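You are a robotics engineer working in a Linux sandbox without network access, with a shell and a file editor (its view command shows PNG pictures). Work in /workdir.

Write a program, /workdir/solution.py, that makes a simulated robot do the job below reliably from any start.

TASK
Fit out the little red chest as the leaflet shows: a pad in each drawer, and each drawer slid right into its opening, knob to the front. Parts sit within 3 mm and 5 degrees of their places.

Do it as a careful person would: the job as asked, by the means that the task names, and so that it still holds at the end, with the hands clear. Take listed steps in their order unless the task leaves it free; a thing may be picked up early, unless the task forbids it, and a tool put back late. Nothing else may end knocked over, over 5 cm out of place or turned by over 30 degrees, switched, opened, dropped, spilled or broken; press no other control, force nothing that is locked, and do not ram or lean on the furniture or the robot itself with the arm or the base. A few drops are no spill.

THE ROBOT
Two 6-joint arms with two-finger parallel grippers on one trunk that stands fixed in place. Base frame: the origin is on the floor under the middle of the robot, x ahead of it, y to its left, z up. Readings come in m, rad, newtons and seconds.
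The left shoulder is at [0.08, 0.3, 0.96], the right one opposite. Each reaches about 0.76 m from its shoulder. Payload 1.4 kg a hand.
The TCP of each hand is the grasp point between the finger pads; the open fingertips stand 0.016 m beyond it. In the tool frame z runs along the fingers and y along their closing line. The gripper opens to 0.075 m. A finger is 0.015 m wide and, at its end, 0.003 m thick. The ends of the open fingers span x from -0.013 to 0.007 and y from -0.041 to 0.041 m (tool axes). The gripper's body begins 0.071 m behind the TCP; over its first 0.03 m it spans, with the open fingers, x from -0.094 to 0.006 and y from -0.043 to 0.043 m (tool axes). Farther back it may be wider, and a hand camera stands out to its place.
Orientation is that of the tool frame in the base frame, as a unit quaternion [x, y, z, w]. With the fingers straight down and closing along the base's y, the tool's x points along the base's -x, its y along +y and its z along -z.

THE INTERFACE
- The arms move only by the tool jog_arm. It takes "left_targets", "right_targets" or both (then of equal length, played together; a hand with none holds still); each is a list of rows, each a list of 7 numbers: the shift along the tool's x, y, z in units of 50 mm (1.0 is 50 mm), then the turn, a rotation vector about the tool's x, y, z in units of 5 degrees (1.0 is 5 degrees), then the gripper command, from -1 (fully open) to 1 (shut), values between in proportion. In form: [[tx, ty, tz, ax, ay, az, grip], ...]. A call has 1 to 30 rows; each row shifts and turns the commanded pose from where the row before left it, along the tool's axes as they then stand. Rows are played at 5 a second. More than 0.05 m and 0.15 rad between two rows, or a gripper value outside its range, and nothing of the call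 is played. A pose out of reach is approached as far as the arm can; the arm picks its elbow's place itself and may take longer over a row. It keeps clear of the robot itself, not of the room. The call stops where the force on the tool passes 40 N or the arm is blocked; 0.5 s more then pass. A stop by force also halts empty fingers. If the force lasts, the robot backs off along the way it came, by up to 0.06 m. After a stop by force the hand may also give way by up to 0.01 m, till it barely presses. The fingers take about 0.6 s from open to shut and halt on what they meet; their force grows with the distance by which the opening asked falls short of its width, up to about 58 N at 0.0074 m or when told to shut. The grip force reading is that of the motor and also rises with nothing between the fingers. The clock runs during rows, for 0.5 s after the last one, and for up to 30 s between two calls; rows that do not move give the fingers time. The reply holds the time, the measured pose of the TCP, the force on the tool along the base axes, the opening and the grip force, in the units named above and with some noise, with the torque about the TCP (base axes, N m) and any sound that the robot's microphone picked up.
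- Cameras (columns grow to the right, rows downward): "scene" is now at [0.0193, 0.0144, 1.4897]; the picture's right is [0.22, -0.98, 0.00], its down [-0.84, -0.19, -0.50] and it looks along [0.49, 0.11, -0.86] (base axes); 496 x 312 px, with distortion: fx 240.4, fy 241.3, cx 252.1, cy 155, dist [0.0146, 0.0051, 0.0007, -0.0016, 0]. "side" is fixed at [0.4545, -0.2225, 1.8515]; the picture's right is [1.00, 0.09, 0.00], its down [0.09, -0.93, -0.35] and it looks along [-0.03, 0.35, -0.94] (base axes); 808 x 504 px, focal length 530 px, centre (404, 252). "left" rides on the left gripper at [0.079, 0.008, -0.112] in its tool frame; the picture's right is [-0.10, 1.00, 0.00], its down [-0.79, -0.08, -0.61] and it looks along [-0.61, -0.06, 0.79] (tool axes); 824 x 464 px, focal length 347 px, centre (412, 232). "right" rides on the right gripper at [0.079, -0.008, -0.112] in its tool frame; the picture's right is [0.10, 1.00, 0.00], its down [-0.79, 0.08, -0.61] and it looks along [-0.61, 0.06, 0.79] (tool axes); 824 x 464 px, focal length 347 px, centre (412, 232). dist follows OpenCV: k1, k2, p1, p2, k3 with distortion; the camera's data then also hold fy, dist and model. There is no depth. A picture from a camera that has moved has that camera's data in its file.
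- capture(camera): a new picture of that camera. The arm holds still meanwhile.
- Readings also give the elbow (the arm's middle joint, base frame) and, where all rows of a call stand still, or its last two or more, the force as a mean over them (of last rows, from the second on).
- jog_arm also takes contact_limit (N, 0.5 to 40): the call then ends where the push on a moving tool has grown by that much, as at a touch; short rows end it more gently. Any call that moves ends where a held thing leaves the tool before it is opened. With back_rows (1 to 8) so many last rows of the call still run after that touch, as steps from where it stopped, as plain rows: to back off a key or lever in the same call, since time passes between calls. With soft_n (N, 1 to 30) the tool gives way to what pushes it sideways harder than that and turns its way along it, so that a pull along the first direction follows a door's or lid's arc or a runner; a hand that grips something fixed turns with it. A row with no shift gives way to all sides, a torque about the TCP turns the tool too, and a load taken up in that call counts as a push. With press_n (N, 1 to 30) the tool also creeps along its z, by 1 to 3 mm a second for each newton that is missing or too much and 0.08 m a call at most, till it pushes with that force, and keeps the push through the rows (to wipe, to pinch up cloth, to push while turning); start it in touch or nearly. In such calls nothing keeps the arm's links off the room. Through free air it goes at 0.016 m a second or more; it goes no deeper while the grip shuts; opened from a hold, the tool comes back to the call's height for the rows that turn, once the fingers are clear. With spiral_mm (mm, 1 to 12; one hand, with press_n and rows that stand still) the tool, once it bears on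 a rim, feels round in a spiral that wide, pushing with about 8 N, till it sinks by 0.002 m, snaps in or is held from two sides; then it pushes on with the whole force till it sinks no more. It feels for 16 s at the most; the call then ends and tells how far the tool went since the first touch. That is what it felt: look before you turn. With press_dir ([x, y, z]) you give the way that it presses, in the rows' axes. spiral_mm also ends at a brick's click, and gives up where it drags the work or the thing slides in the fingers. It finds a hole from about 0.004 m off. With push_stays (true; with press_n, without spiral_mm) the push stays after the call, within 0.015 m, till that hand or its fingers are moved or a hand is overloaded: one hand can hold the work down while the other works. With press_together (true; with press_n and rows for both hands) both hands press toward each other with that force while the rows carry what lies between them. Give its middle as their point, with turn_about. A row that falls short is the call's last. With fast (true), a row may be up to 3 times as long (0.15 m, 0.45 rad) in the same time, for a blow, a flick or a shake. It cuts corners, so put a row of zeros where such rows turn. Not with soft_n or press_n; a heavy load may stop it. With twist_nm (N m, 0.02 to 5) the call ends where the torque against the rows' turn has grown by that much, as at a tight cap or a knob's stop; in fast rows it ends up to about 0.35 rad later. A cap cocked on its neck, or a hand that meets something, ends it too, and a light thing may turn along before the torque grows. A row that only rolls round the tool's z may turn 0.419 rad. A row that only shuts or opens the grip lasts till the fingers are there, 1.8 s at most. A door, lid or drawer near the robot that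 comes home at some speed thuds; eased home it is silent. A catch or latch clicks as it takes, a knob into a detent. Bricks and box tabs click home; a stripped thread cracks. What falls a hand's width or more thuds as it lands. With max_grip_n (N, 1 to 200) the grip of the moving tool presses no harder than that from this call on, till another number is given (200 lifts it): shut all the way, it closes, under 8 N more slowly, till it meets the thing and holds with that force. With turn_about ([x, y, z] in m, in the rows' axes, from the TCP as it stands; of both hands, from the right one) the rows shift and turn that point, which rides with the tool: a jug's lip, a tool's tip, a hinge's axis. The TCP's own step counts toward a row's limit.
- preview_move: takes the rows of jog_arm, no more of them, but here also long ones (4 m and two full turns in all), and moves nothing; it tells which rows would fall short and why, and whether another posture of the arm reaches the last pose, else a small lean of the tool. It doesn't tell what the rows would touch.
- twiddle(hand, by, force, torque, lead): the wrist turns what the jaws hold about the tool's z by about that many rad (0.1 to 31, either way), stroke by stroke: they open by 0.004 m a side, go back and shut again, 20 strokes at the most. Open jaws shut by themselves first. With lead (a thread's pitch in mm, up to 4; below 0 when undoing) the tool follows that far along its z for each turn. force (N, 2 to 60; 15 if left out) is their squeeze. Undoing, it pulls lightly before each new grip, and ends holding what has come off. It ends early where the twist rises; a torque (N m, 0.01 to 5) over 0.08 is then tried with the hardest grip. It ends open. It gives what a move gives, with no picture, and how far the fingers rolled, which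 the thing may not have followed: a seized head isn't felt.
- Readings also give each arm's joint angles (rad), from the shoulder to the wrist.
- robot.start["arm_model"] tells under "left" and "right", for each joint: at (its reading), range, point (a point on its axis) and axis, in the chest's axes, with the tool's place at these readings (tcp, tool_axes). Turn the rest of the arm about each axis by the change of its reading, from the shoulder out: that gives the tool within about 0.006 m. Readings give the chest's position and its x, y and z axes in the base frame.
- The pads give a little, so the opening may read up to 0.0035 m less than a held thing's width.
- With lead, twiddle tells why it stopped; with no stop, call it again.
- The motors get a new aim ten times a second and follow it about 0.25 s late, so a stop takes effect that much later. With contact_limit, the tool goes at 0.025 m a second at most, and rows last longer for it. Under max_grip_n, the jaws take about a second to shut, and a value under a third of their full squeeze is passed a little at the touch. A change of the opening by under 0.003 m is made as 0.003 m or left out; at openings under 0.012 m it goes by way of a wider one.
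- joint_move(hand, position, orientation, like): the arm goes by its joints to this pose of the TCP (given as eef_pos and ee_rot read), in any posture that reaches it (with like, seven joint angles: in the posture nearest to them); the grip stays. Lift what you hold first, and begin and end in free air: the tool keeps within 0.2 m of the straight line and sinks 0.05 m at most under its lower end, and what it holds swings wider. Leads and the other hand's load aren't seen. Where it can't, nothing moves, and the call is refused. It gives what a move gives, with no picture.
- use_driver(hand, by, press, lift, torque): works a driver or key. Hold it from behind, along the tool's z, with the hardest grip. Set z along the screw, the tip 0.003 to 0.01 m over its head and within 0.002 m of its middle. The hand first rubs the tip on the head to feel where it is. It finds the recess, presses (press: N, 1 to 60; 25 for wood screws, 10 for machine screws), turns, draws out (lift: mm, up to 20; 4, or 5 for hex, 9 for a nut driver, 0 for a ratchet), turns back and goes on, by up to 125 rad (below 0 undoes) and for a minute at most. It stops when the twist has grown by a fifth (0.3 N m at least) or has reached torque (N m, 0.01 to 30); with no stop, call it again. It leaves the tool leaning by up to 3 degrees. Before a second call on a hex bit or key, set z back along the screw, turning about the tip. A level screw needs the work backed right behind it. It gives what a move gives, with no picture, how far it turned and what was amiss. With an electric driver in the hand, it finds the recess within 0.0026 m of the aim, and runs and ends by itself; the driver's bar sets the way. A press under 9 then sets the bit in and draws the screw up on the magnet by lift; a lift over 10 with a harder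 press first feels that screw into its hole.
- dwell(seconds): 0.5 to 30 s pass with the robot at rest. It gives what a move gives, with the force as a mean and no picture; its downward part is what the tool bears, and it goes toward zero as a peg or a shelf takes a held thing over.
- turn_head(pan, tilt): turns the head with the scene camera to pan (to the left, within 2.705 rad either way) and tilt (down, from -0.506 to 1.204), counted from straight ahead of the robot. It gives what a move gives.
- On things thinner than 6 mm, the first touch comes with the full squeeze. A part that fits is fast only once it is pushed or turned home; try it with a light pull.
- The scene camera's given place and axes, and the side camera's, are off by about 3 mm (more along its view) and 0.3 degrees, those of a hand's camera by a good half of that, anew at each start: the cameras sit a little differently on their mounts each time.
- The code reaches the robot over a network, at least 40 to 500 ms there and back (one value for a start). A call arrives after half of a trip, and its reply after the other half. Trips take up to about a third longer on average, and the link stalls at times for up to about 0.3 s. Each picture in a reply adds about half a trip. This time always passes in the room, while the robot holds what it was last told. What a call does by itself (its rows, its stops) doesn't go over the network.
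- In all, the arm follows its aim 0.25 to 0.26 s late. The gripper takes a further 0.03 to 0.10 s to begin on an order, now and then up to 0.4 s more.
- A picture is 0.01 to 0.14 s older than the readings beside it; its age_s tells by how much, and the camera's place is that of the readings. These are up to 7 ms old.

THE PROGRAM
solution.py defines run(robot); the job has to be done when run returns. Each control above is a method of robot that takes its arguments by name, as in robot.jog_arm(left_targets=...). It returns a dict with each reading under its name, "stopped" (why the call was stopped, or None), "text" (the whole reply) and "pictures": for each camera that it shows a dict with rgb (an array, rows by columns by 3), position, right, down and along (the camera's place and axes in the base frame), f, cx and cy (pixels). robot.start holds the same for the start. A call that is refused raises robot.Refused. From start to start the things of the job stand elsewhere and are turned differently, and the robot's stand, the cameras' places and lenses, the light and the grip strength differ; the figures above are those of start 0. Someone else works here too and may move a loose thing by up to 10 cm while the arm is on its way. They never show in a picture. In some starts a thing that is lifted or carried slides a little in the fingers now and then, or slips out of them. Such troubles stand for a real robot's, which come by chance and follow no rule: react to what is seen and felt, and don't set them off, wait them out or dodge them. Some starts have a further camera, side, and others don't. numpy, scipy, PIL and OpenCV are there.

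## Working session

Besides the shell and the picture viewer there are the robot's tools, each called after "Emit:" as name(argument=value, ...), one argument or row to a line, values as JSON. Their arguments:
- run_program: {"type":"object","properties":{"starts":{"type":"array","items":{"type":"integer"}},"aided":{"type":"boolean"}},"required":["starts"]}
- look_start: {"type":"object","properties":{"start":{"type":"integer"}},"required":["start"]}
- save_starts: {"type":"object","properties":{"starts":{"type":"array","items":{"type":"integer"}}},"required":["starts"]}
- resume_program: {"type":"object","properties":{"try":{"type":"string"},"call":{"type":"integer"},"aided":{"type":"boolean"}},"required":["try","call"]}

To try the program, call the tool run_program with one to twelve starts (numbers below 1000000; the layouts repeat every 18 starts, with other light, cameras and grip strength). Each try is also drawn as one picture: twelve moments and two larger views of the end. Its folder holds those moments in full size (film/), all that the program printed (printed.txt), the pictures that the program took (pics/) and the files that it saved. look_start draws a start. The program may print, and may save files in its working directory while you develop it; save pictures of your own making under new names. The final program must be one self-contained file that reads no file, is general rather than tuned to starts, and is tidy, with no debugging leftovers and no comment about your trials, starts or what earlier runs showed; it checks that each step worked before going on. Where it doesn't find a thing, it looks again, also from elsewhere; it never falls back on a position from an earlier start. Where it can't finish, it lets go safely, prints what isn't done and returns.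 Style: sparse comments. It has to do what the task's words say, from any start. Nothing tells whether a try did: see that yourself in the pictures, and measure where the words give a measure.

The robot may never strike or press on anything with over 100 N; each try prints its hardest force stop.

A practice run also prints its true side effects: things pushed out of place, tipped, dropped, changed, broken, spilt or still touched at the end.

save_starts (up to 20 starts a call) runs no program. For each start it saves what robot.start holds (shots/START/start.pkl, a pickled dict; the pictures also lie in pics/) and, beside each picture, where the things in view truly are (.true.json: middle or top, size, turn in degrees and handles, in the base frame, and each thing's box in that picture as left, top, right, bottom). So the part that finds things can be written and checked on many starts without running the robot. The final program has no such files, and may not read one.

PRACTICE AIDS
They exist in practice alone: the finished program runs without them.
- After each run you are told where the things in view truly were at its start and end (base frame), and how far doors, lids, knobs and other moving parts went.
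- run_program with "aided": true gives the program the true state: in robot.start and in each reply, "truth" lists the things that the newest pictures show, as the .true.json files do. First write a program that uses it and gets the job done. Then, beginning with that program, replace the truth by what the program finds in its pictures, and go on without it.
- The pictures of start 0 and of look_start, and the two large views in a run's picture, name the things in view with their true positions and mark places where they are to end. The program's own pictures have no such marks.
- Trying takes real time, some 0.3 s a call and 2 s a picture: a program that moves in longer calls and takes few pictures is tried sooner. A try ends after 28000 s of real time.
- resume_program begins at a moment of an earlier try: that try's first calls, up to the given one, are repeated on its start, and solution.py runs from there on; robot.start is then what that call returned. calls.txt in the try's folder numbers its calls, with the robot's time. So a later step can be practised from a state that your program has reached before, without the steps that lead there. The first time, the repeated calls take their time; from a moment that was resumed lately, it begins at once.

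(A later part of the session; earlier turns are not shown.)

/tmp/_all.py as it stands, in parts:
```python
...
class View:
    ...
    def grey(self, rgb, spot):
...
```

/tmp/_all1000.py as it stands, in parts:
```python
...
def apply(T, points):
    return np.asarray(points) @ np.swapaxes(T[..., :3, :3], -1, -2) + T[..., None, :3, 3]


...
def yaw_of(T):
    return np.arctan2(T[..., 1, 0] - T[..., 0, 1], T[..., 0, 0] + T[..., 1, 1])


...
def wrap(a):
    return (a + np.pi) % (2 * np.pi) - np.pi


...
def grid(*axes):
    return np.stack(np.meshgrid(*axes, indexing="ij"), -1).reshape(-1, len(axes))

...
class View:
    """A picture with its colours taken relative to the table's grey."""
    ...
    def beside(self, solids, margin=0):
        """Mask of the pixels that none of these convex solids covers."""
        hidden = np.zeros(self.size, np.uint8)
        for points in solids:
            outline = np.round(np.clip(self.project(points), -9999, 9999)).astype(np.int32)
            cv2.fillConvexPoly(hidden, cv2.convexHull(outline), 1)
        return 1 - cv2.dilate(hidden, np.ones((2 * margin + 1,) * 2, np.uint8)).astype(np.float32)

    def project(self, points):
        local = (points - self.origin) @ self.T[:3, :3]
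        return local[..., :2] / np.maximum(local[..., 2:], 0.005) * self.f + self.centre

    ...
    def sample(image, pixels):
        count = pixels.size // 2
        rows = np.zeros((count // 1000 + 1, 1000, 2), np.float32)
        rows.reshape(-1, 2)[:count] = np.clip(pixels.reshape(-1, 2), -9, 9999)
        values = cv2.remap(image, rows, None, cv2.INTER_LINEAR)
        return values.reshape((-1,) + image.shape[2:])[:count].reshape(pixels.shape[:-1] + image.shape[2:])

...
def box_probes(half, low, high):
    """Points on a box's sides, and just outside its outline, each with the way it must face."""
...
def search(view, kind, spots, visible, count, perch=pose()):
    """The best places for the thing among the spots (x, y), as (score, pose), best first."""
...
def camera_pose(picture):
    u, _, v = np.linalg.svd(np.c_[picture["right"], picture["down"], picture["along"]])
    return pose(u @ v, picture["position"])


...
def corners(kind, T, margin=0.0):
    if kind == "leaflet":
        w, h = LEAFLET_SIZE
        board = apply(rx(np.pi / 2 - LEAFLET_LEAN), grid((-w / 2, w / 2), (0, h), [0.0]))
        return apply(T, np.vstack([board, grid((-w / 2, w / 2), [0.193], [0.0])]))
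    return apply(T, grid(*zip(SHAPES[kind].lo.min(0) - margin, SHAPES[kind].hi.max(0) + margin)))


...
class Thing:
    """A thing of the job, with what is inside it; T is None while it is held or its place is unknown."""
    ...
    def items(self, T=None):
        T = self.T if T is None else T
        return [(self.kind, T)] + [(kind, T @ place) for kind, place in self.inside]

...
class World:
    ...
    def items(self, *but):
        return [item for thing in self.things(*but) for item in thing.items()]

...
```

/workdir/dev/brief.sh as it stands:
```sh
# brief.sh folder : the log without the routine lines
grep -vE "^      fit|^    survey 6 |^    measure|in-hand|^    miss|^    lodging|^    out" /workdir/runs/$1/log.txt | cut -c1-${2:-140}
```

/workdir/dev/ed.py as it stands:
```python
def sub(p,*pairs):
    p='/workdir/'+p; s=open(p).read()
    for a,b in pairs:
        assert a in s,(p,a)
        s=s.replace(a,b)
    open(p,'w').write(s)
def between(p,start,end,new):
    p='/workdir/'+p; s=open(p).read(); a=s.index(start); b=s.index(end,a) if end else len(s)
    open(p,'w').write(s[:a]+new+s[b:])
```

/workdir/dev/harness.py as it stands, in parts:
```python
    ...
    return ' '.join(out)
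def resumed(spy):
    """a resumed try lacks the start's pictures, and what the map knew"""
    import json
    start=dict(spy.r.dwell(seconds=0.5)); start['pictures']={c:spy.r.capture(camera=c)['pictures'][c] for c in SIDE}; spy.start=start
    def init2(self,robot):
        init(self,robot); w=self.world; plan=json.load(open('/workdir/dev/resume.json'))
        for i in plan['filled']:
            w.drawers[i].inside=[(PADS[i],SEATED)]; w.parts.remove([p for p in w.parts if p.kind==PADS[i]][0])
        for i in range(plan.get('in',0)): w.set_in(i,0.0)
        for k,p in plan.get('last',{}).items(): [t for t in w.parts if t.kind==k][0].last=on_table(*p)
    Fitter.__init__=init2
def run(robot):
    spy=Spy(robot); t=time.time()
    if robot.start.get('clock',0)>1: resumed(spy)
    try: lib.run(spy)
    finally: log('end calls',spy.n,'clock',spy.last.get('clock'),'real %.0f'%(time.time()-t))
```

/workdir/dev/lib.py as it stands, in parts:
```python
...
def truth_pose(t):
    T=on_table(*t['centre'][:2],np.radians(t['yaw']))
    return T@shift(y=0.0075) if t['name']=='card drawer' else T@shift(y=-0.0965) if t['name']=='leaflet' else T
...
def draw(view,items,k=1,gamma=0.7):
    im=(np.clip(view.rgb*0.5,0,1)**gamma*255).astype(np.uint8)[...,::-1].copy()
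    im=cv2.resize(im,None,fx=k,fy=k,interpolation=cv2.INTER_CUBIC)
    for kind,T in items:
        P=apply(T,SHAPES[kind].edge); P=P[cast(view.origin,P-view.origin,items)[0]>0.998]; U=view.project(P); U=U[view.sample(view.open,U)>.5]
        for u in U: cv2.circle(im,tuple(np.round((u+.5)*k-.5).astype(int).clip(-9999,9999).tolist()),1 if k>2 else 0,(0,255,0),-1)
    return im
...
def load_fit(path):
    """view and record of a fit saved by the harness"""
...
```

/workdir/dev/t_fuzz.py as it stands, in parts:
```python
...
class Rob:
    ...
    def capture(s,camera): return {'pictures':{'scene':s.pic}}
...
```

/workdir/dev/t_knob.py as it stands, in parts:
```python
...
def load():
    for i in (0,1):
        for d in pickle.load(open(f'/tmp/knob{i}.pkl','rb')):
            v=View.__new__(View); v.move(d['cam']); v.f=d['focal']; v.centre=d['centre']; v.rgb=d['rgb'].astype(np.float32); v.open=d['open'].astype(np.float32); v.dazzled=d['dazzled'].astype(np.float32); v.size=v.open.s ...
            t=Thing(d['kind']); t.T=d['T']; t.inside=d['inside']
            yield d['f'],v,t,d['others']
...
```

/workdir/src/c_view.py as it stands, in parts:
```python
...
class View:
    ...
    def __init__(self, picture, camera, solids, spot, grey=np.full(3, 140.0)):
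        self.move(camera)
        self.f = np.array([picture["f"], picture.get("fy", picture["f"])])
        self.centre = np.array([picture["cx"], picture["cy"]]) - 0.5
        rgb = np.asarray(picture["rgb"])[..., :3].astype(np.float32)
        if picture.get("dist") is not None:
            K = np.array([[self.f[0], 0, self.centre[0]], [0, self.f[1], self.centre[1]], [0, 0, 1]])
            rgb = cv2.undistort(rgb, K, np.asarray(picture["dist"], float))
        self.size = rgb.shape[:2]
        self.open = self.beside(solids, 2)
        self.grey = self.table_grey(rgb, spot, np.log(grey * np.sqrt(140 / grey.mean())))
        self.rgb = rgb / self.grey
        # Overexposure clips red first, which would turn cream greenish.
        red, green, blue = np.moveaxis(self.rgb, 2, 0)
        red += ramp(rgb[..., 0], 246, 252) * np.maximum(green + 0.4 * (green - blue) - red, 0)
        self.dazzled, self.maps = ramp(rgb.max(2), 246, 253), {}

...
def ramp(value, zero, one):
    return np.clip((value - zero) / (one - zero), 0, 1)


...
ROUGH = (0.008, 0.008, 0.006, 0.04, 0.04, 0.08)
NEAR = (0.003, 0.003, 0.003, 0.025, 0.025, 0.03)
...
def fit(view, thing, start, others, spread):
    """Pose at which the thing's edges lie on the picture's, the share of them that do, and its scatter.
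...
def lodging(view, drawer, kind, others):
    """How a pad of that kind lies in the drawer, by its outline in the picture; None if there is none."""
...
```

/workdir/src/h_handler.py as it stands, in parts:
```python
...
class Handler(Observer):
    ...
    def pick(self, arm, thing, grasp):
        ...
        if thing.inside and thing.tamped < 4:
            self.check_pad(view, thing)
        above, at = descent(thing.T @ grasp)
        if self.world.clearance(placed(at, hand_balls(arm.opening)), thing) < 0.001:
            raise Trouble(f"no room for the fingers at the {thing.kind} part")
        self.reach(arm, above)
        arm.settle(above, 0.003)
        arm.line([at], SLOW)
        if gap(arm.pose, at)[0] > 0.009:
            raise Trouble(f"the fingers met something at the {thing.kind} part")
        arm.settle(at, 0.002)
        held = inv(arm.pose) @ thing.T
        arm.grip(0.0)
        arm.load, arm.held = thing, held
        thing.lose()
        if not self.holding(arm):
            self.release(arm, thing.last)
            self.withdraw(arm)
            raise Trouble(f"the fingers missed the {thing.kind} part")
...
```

View /workdir/dev/a.png

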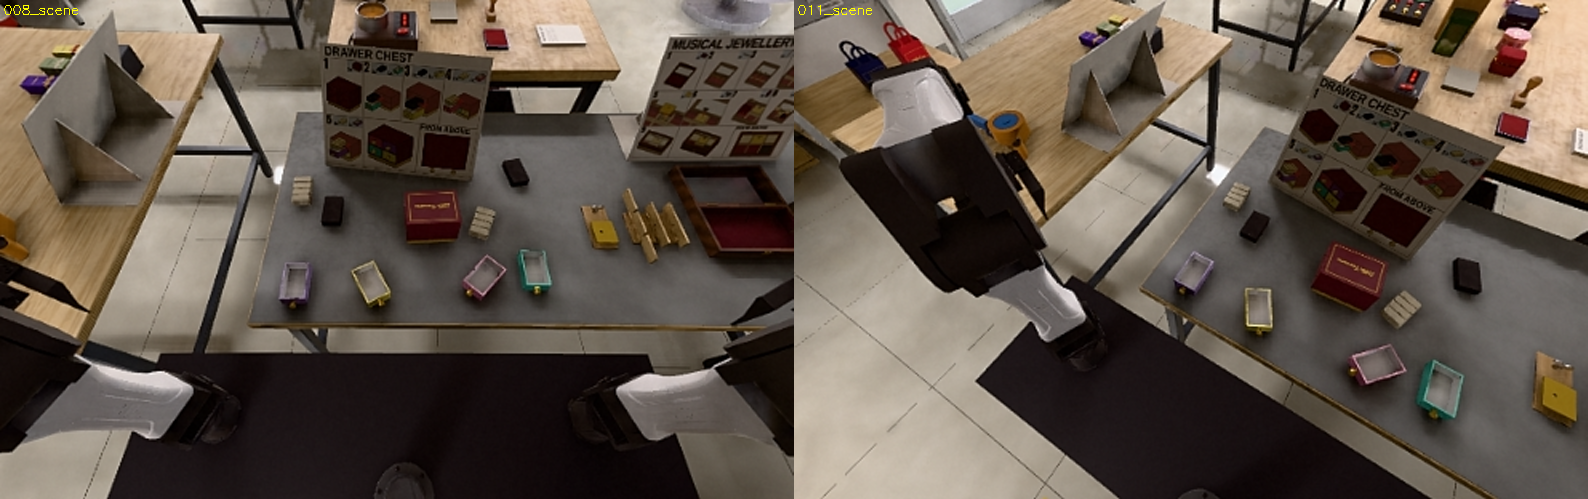

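```bash
cd /workdir/dev; cat > t_black.py <<'EOF'
from lib import *
import json
KK=pickle.load(open('kinds.pkl','rb'))
def heads(pattern='../runs/0[23][0-9]_start*'):
    seen=set()
    for d in sorted(glob.glob(pattern)):
        s=int(d.split('start')[1].split('_')[0]); n=s%18
        js=sorted(glob.glob(d+'/pics/*_scene.json'))
        if len(js)<2 or s in seen: continue
        seen.add(s)
        j=js[1]; p=json.load(open(j)); pic=dict(p,rgb=cv2.imread(j[:-4]+'png')[...,::-1])
        yield d[8:],n,View(pic,camera_pose(pic),[BEAM],(0.45,0))
if __name__=='__main__':
    rows=[]
    for name,n,v in heads():
        for k,T in KK[n]:
            if k=='leaflet': continue
            t=Thing(k); o=[x for x in KK[n] if x[1] is not T and x[0]!='leaflet']
            vis=v.open*v.beside([corners(*x) for x in o])
            F=search(v,k,T[:2,3]+grid(*[np.linspace(-0.02,0.02,5)]*2),vis,1)
            if not F: print('none',name,k); continue
            sc,T0=F[0]; T1,s,_=fit(v,t,T0,o,LEVEL)
            h=SHAPES[k]; top=v.sample(v.rgb,v.project(apply(T1,grid(*np.linspace(-h.half*.6,h.half*.6,4).T,[h.height])))).mean(1)
            ring=v.sample(v.rgb,v.project(apply(T1,box_probes(h.half+0.004,0,0)[1][:,:3]))).mean(1)
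            rows.append((name,k,sc,s,np.median(top),np.median(ring),v.grey.mean()))
    pickle.dump(rows,open('/tmp/blk.pkl','wb'))
    for k in ('black','cream','chest',*DRAWERS):
        R=[r for r in rows if r[1]==k]; A=np.array([r[2:] for r in R],float); q=[0,1,3,10,50,90,99]
        print(k,len(R),'sum',np.percentile(A[:,0]+A[:,1],q),'top',np.percentile(A[:,2],q),'ring',np.percentile(A[:,3],q))
        for i in np.argsort(A[:,0]+A[:,1])[:4]: print('    ',R[i][0],A[i])
EOF
time python t_black.py
```

```text
black 142 sum [0.92 1.4  1.64 1.76 1.87 1.93 1.97] top [0.19 0.22 0.23 0.26 0.33 0.39 0.41] ring [0.52 0.64 0.66 0.7  0.8  0.88 0.91]
     030_start259 [ 0.55  0.37  0.19  0.74 75.46]
     030_start259 [ 0.68  0.7   0.26  0.66 75.46]
     030_start253 [  0.93   0.5    0.3    0.87 111.23]
     027_start203 [  0.98   0.61   0.32   0.79 140.41]
cream 142 sum [1.35 1.4  1.51 1.57 1.73 1.82 1.86] top [1.23 1.26 1.34 1.38 1.5  1.62 1.75] ring [0.69 0.73 0.76 0.83 0.92 1.03 1.1 ]
     030_start259 [ 0.72  0.62  1.69  1.09 75.46]
     020_start4 [  0.74   0.62   1.66   1.04 118.14]
     025_start112 [  0.76   0.69   1.73   1.11 113.1 ]
     025_start120 [  0.98   0.52   1.46   0.99 149.69]
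chest 71 sum [1.08 1.12 1.17 1.37 1.69 1.81 1.86] top [0.39 0.4  0.42 0.52 0.61 0.75 0.83] ring [0.42 0.47 0.52 0.55 0.63 0.72 0.77]
     022_start13 [  0.85   0.23   0.8    0.74 126.75]
     027_start207 [  0.93   0.21   0.39   0.56 133.68]
     025_start108 [  0.88   0.28   0.55   0.6  122.1 ]
     022_start9 [  0.94   0.26   0.68   0.61 110.63]
teal 71 sum [1.1  1.1  1.13 1.23 1.44 1.6  1.64] top [0.62 0.73 1.16 1.22 1.35 1.46 1.51] ring [0.44 0.47 0.57 0.69 0.81 0.9  0.97]
     027_start202 [  0.82   0.28   1.16   0.61 125.23]
     030_start264 [  0.78   0.32   1.36   0.82 158.87]
     029_start238 [  0.79   0.33   0.62   0.47 151.96]
     020_start4 [  0.84   0.3    1.17   0.58 118.14]
yellow 71 sum [1.04 1.08 1.21 1.26 1.41 1.56 1.64] top [0.95 0.96 1.02 1.23 1.38 1.52 1.71] ring [0.62 0.63 0.64 0.68 0.8  0.91 0.98]
     025_start118 [  0.64   0.39   0.97   0.69 145.21]
     030_start259 [ 0.76  0.34  1.54  0.69 75.46]
     027_start203 [  0.67   0.54   1.01   0.9  140.41]
     027_start208 [  0.69   0.55   0.95   0.71 163.43]
pink 71 sum [1.18 1.21 1.24 1.35 1.49 1.64 1.69] top [1.09 1.14 1.2  1.23 1.38 1.5  1.71] ring [0.64 0.64 0.65 0.68 0.84 0.9  0.94]
     030_start259 [ 0.67  0.51  1.3   0.77 75.46]
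     029_start238 [  0.76   0.47   1.09   0.84 151.96]
     025_start115 [  0.69   0.54   1.42   0.91 165.13]
     022_start5 [  0.81   0.45   1.32   0.87 152.99]
purple 71 sum [0.99 1.   1.19 1.25 1.45 1.6  1.7 ] top [1.16 1.17 1.19 1.27 1.4  1.56 1.74] ring [0.58 0.61 0.63 0.76 0.88 0.98 1.03]
     027_start203 [  0.59   0.4    1.19   1.04 140.41]
     029_start239 [  0.57   0.43   1.21   0.98 143.02]
     030_start264 [  0.79   0.4    1.34   0.88 158.87]
     029_start238 [  0.74   0.45   1.17   1.02 151.96]
real	0m50.022s
user	1m36.211s
sys	0m0.346s
```

```bash
cd /workdir/dev; cat > t_black2.py <<'EOF'
from t_black import *
rows=[]
for name,n,v in heads():
    for k,T in KK[n]:
        if k!='black': continue
        t=Thing(k); o=[x for x in KK[n] if x[1] is not T and x[0]!='leaflet']
        sc,T0=search(v,k,T[:2,3]+grid(*[np.linspace(-0.02,0.02,5)]*2),v.open,1)[0]
        h=SHAPES[k]; c=np.median(v.sample(cv2.GaussianBlur(v.rgb,(0,0),0.6),v.project(apply(T0,grid(*np.linspace(-h.half*.6,h.half*.6,4).T,[h.height])))),0)
        st=np.linalg.norm(c-c.mean())/(c.mean()+0.15); rows.append((st,name,c,v.grey,sc))
for r in sorted(rows,key=lambda r:-r[0])[:8]: print('%.2f'%r[0],*r[1:])
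print(np.percentile([r[0] for r in rows],[10,50,90]), np.median([r[2] for r in rows],0))
EOF
python t_black2.py; python - <<'EOF'
import cv2
im=cv2.imread('/workdir/runs/030_start259/pics/008_scene.png')
cv2.imwrite('/workdir/dev/a.png',cv2.resize((((im[90:200,160:360]/255.)**0.6)*255).astype('uint8'),None,fx=7,fy=7,interpolation=0))
EOF
```

```text
0.24 030_start259 [0.26 0.17 0.15] [79.99 75.2  71.18] 0.551012079295992
0.20 030_start259 [0.33 0.23 0.23] [79.99 75.2  71.18] 0.6830353392241523
0.15 027_start201 [0.21 0.19 0.27] [123.88 125.04 135.3 ] 0.9646255997885871
0.13 029_start246 [0.29 0.24 0.22] [127.5  117.97 107.09] 0.9926033012200617
0.12 020_start4 [0.28 0.22 0.22] [126.44 116.97 110.99] 1.0072165189468183
0.12 030_start253 [0.23 0.23 0.29] [108.53 110.41 114.77] 1.01842484756791
0.11 030_start255 [0.24 0.26 0.3 ] [105.53 110.69 113.98] 1.0394522379241393
0.11 025_start112 [0.26 0.22 0.21] [116.62 112.38 110.3 ] 1.0657882280859905
[0.03 0.04 0.09] [0.34 0.31 0.33]
```

View /workdir/dev/a.png

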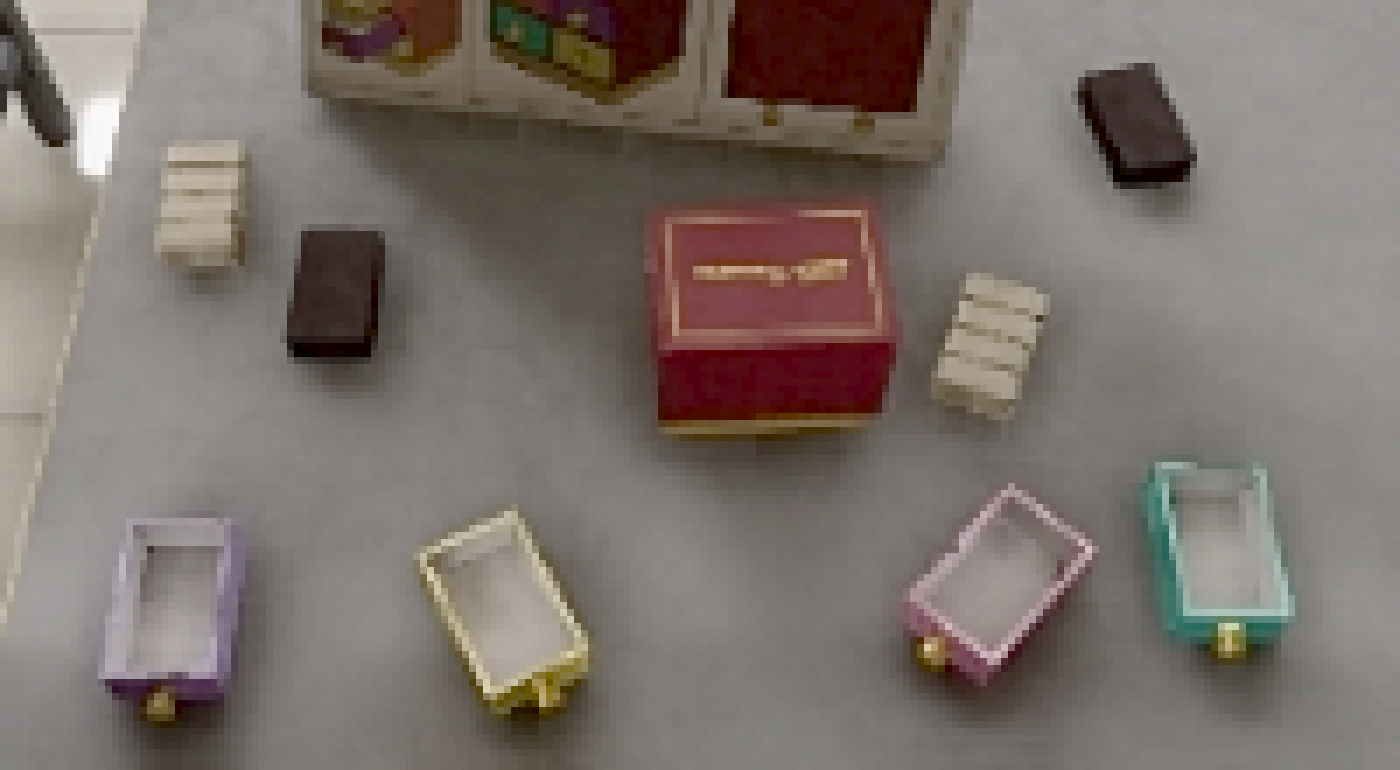

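```bash
cd /workdir/dev; cat > t_hs.py <<'EOF'
from lib import *
import lib
rng=np.random.default_rng(1); out={}; cur=[]; lib.note=lambda *a: cur.append(a)
for f in sorted(glob.glob('/workdir/runs/0[23][089]_*/f*.pkl')):
    k=f.split('_')[-1][:-4]
    if rng.random()>(0.35 if 'black' in k else 0.06): continue
    d=pickle.load(open(f,'rb'))
    if d['result'][1]<0.3: continue
    try: v,d=load_fit(f)
    except Exception: continue
    t=Thing(d['kind']); t.inside=d['inside']; T,s,_=fit(v,t,d['result'][0],d['others'],NEAR); t.T=T
    l=0
    if k in DRAWERS and d['spread']==ROUGH: lodging(v,t,PADS[DRAWERS.index(k)],d['others']); l=float(cur[-1][0].split()[1])
    out[f]=(k,s,l,T)
pickle.dump(out,open(sys.argv[1],'wb'))
EOF
export OMP_NUM_THREADS=1; python t_hs.py /tmp/hs0.pkl & sleep 3
cat > /tmp/e.py <<'EOF'
from ed import *
sub('src/c_view.py',("""        # Overexposure clips red first, which would turn cream greenish.
""","""        # A camera's black level tints the darkest tones by a few counts.
        tint = self.rgb - (light := self.rgb.mean(2, keepdims=True))
        counts = np.linalg.norm(tint, axis=2, keepdims=True) * self.grey.mean()
        self.rgb -= tint * ramp(light, 0.6, 0.4) * 5 / np.maximum(counts, 5)
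        # Overexposure clips red first, which would turn cream greenish.
"""))
EOF
PYTHONPATH=. python /tmp/e.py; python t_hs.py /tmp/hs1.pkl; wait; python - <<'EOF'
from lib import *
A,B=(pickle.load(open(f'/tmp/hs{i}.pkl','rb')) for i in (0,1))
for k in sorted({a[0] for a in A.values()}):
    F=[f for f in A if A[f][0]==k]; q=[0,2,10,50,90,100]
    print(k,len(F),'ds',np.percentile([B[f][1]-A[f][1] for f in F],q),'dl',np.percentile([B[f][2]-A[f][2] for f in F],q),'mm',np.percentile([1000*gap(B[f][3],A[f][3])[0] for f in F],[50,90,100]))
EOF
python t_black.py
```

```text
black 51 ds [-0.08 -0.06 -0.04 -0.01  0.01  0.14] dl [0. 0. 0. 0. 0. 0.] mm [0.03 0.23 1.74]
chest 100 ds [-0.08 -0.05 -0.02  0.01  0.02  0.05] dl [0. 0. 0. 0. 0. 0.] mm [0.04 0.09 0.32]
cream 13 ds [-0.02 -0.02 -0.02 -0.01  0.01  0.01] dl [0. 0. 0. 0. 0. 0.] mm [0.2  0.42 1.36]
pink 40 ds [-0.13 -0.04 -0.    0.    0.02  0.16] dl [0. 0. 0. 0. 0. 0.] mm [0.02 0.13 1.24]
purple 35 ds [-0.01 -0.01 -0.    0.    0.02  0.03] dl [-0.01 -0.01  0.    0.    0.    0.  ] mm [0.04 0.11 0.18]
sqblack 98 ds [-0.09 -0.05 -0.03 -0.01  0.02  0.13] dl [0. 0. 0. 0. 0. 0.] mm [0.03 0.47 6.1 ]
sqcream 15 ds [-0.01 -0.01  0.    0.02  0.05  0.06] dl [0. 0. 0. 0. 0. 0.] mm [0.08 0.8  1.34]
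teal 85 ds [-0.16 -0.09 -0.04 -0.    0.03  0.27] dl [0.  0.  0.  0.  0.  0.3] mm [0.1  1.45 2.81]
yellow 58 ds [-0.56 -0.01 -0.    0.04  0.08  0.13] dl [0.   0.   0.   0.   0.   0.02] mm [0.05 0.14 1.27]
black 142 sum [1.51 1.62 1.71 1.79 1.88 1.95 1.97] top [0.19 0.22 0.23 0.26 0.33 0.39 0.41] ring [0.52 0.61 0.65 0.7  0.8  0.88 0.91]
     030_start253 [  0.94   0.57   0.3    0.87 111.23]
     027_start203 [  0.98   0.58   0.32   0.79 140.41]
     022_start12 [  0.94   0.76   0.32   0.85 128.85]
     027_start215 [  0.97   0.74   0.38   0.78 180.84]
cream 142 sum [1.37 1.41 1.52 1.59 1.73 1.82 1.86] top [1.23 1.26 1.34 1.38 1.5  1.62 1.75] ring [0.69 0.73 0.76 0.82 0.92 1.03 1.12]
     020_start4 [  0.74   0.62   1.66   1.04 118.14]
     030_start259 [ 0.73  0.66  1.63  1.12 75.46]
     025_start112 [  0.76   0.69   1.73   1.11 113.1 ]
     025_start120 [  0.98   0.52   1.46   0.99 149.69]
chest 71 sum [1.14 1.17 1.2  1.45 1.68 1.8  1.85] top [0.39 0.4  0.42 0.52 0.61 0.75 0.83] ring [0.5  0.51 0.52 0.55 0.63 0.72 0.77]
     027_start207 [  0.93   0.21   0.39   0.56 133.68]
     027_start208 [  0.62   0.57   0.85   0.63 163.43]
     029_start243 [  0.94   0.26   0.56   0.54 132.86]
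     022_start9 [  0.94   0.26   0.69   0.61 110.63]
teal 71 sum [0.99 1.07 1.11 1.22 1.43 1.61 1.64] top [0.61 0.73 1.16 1.22 1.36 1.46 1.51] ring [0.45 0.47 0.56 0.69 0.81 0.9  0.97]
     022_start3 [  0.74   0.25   1.39   0.73 122.63]
     027_start202 [  0.82   0.28   1.16   0.61 125.23]
     030_start264 [  0.78   0.33   1.37   0.8  158.87]
     029_start238 [  0.79   0.33   0.61   0.47 151.96]
yellow 71 sum [1.05 1.1  1.21 1.3  1.43 1.57 1.65] top [0.9  0.92 1.02 1.23 1.37 1.52 1.7 ] ring [0.62 0.63 0.64 0.68 0.8  0.91 0.98]
     025_start118 [  0.64   0.4    0.9    0.7  145.21]
     030_start259 [ 0.77  0.36  1.54  0.69 75.46]
     027_start208 [  0.69   0.52   0.93   0.71 163.43]
     029_start238 [  0.72   0.52   1.08   0.9  151.96]
pink 71 sum [1.21 1.21 1.24 1.31 1.48 1.64 1.69] top [1.05 1.12 1.19 1.23 1.38 1.5  1.71] ring [0.64 0.64 0.65 0.68 0.84 0.9  0.94]
     030_start259 [ 0.64  0.57  1.3   0.76 75.46]
     029_start238 [  0.75   0.46   1.05   0.84 151.96]
     025_start115 [  0.69   0.54   1.42   0.91 165.13]
     022_start5 [  0.8    0.45   1.32   0.86 152.99]
purple 71 sum [0.99 0.99 1.18 1.24 1.43 1.59 1.69] top [1.16 1.17 1.19 1.27 1.4  1.56 1.74] ring [0.57 0.61 0.63 0.76 0.88 0.98 1.03]
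     027_start203 [  0.59   0.4    1.19   1.04 140.41]
     029_start239 [  0.56   0.43   1.21   0.98 143.02]
     029_start238 [  0.72   0.46   1.17   1.02 151.96]
     030_start264 [  0.79   0.4    1.34   0.88 158.87]
```

```bash
cd /workdir/dev; cat > /tmp/c.py <<'EOF'
from lib import *
A,B=(pickle.load(open(f'/tmp/hs{i}.pkl','rb')) for i in (0,1))
F=sorted(A,key=lambda f:B[f][1]-A[f][1])[:4]; ims=[]
for f in F:
    v,d=load_fit(f); print(f,A[f][1],B[f][1],d['spread'],v.grey)
    t=Thing(d['kind']); t.inside=d['inside']; ims.append(draw(v,t.items(B[f][3])+d['others']))
cv2.imwrite('a.png',np.vstack([np.hstack(ims[i:i+2]) for i in range(0,len(ims),2)]))
EOF
PYTHONPATH=. python /tmp/c.py
```

```text
Traceback (most recent call last):
  File "/tmp/c.py", line 1, in <module>
    from lib import *
  File "/workdir/dev/lib.py", line 7, in <module>
    exec(compile(_src,_fn,'exec'))
    ~~~~^^^^^^^^^^^^^^^^^^^^^^^^^^
  File "/tmp/_all1000.py", line 11, in <module>
    import cv2
ModuleNotFoundError: No module named 'cv2'
```

View /workdir/dev/a.png

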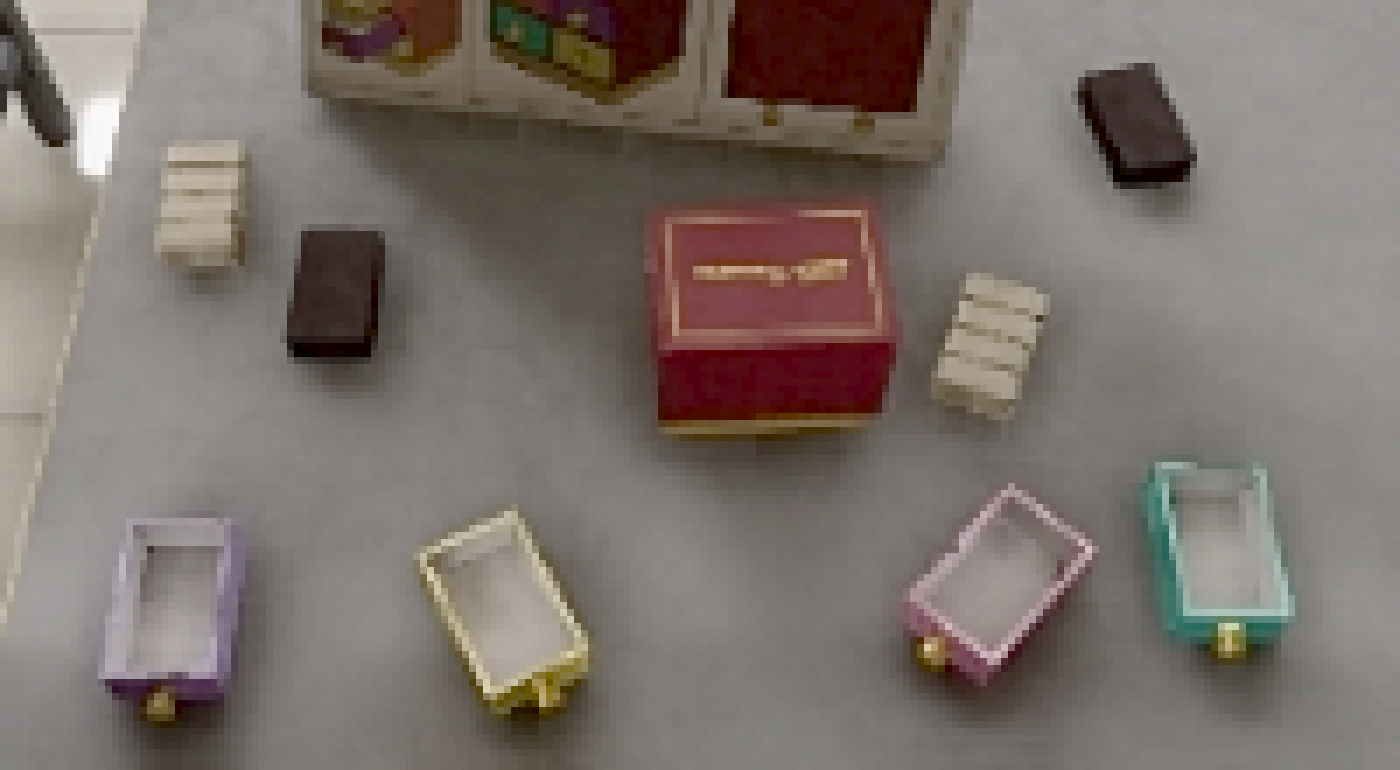

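```bash
cd /workdir/dev; python - < /tmp/c.py
```

```text
/workdir/runs/020_start14/f0588_yellow.pkl 0.5593816489710429 0.0 (0.0008, 0.008, 0.0008, 0.008, 0.003, 0.008) [146.63 140.59 135.78]
/workdir/runs/029_start244/f2840_teal.pkl 0.6315667545729514 0.4690806514544859 (0.0008, 0.008, 0.0008, 0.008, 0.003, 0.008) [144.2  139.14 135.53]
/workdir/runs/028_start229/f0312_pink.pkl 0.6463783586415451 0.5208282234437884 (0.0008, 0.008, 0.0008, 0.008, 0.003, 0.008) [181.14 174.38 162.62]
/workdir/runs/029_start244/f2885_teal.pkl 0.8927554369264195 0.7870943109477218 (0.0008, 0.008, 0.0008, 0.008, 0.003, 0.008) [135.19 130.52 127.19]
```

View /workdir/dev/a.png

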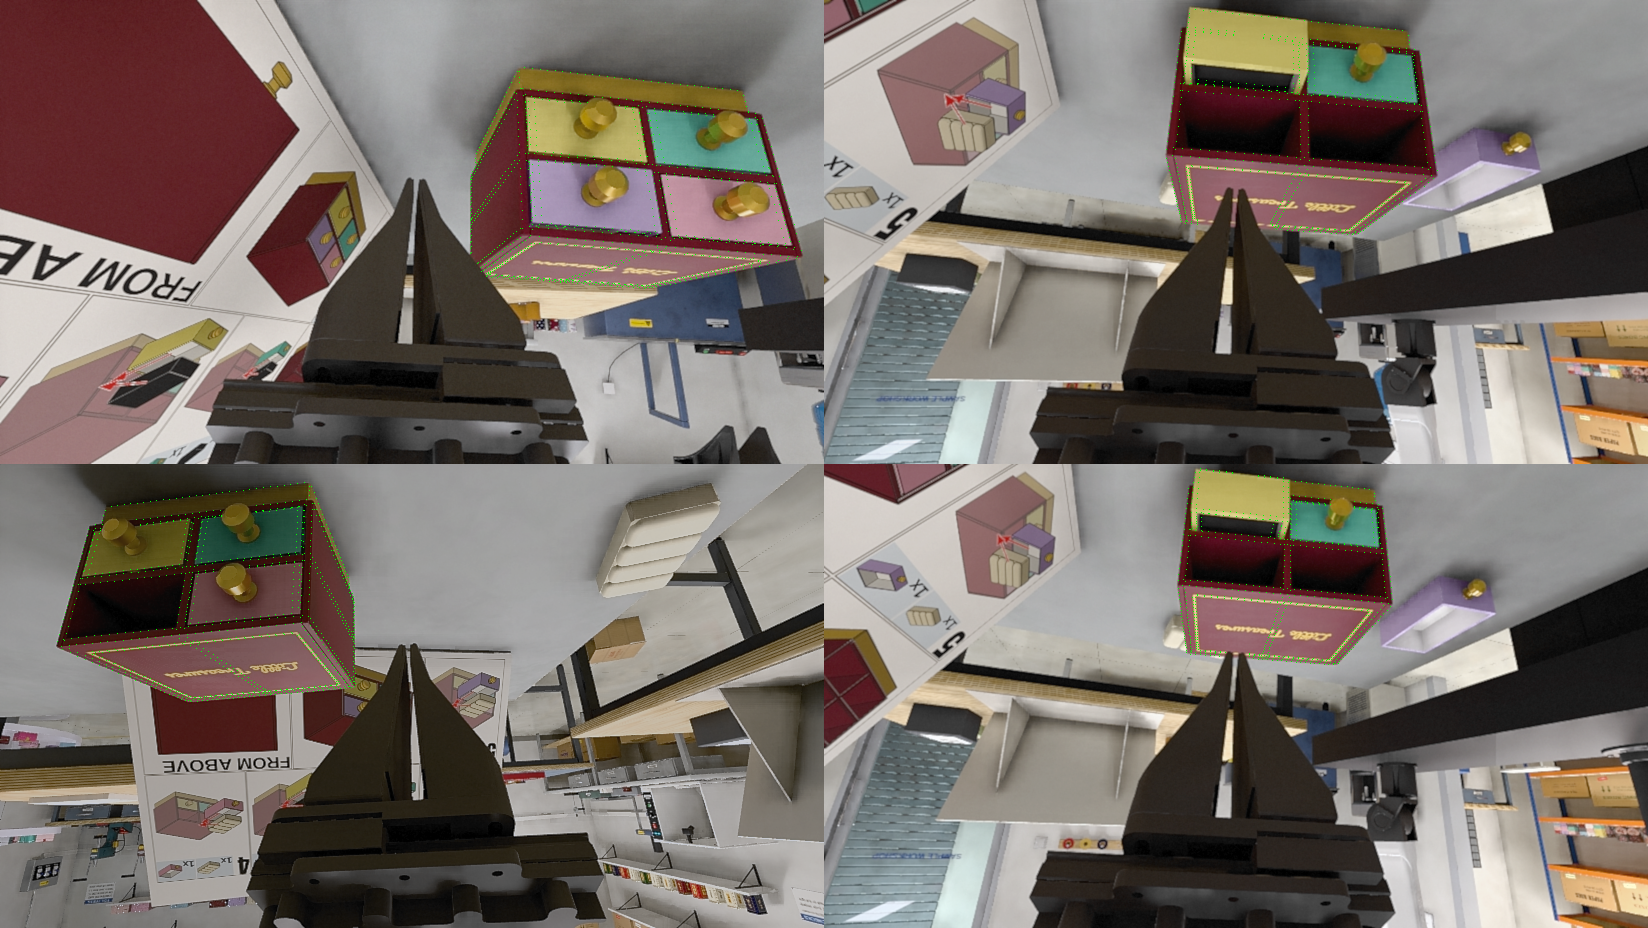

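```bash
cd /workdir/dev; cat > /tmp/e.py <<'EOF'
from ed import *
sub('src/h_handler.py',("""        if gap(arm.pose, at)[0] > 0.009:
""","""        if gap(arm.pose, at)[0] > 0.009:
            arm.snags.append(at)
"""))
sub('dev/harness.py',("""    try: lib.run(spy)
""","""    try: lib.run(spy); print('CHECK',verdict(spy.r.capture(camera='scene').get('truth')))
"""),
("""def resumed(spy):""","""def verdict(truth):
    if not truth: return 'no truth'
    C=truth_pose([t for t in truth if 'chest' in t['name']][0]); worst={}
    for t in truth:
        if t['name'] in ('card drawer','brooch pad','ring pad'):
            p=apply(inv(C),t['centre'])[0]; d=t['name']=='card drawer'; a=wrap(np.radians(t['yaw'])-yaw_of(C)); a=abs(np.degrees(a if d else wrap(2*a)/2))
            levels=(0.035,0.0705) if d else (0.034,) if 'brooch' in t['name'] else (0.069,)
            e=min(np.linalg.norm(p-(s*CELL_X,-0.0095 if d else -0.002,z)) for s in (-1,1) for z in levels)
            worst.setdefault('drawers' if d else 'pads',[]).append((e*1000,a,t['tilt']))
    return ' '.join('%d %s: %.1f mm %.0f deg tilt %.0f;'%(len(v),k,*np.max(v,0)) for k,v in worst.items())
def resumed(spy):"""))
EOF
python - < /tmp/e.py; bash brief.sh 030_start257 | head -14;  bash brief.sh 030_start264 | grep -B3 -A5 '!!' | cut -c1-150 | head -70
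```

```text
cwd /workdir/runs/030_start257 [[0.436, 0.078, 0.785]]
   6 find_front 
    contrast 0.18632936 24 20
  12 pick right black (498,-310,48) g9
  25 fill right teal (260,-250,-39)
  38 drag left black (625,-43,72)>(624,-81,107)  lean 0.5
    survey 62 black (624,-81,107) > (626,-81,88) | brooch(630,-79,-92 z11)
  62 pick left yellow (589,128,-107) g2
  72 put left (409,-77,-80)
  86 drag left cream (708,11,25)>(589,119,25) pinch lean 0.9
    survey 108 cream (589,119,25) > (598,115,33) | ring(602,120,-146 z11)
 108 push left (433,77,70) stroke 10 x1 hand 1 > (460,61,49)
 122 push left (460,61,50) stroke 7 x2 hand 33 > (402,22,18)
 147 push right (403,21,18) stroke 1 x2 hand 22 > (473,23,-14)
 213 pick right teal (454,-251,-1) g0
 229 slide right cell 0 side 0 (421,67,-31)
  STOP 230 jog_arm stopped in row 3 (right hand): the held thing left the tool; the commanded pose is now the measured one
   !! slide the right arm was stopped: stopped in row 3 (right hand): the held thing left the tool; the commanded pose is now the measured o
 235 seek teal last (455,-255,-1)
 241 pick right teal (455,-272,-2) g0
 253 slide right cell 0 side 0 (421,67,-31)
 271 poke right cell 0 style 0
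 286 poke right cell 0 style 0
--
    survey 475 pink (510,-122,-98) > (502,-117,-102) | drawer(508,-117,-97 z15) ring(508,-117,83 z14)
 475 pick right pink (502,-117,-102) g0
 484 slide right cell 2 side 0 (428,74,-29)
   !! slide the pink drawer missed its opening
 507 set_down 
 510 put right (374,-43,20)
 526 pick right pink (376,-42,20) g1
 536 slide right cell 2 side 0 (438,89,-35)
 561 poke right cell 2 style 0
 580 pick left cream (619,104,70) g8
 592 fill left purple (578,233,3)
 610 pick left purple (575,238,3) g7
   !! pick the purple drawer's knob is at its other end
 619 pick left purple (575,238,-177) g0
 631 slide left cell 3 side 1 (440,90,-37)
   !! slide the purple part isn't held as it should be
 637 set_down 
 640 put left (386,-51,-79)
    survey 653 purple (385,-49,-79) > (381,-43,-77) | ring(386,-41,-79 z14) drawer(385,-42,-79 z15)
 653 pick right purple (381,-43,-77) g2
 662 put right (443,-158,-116)
```

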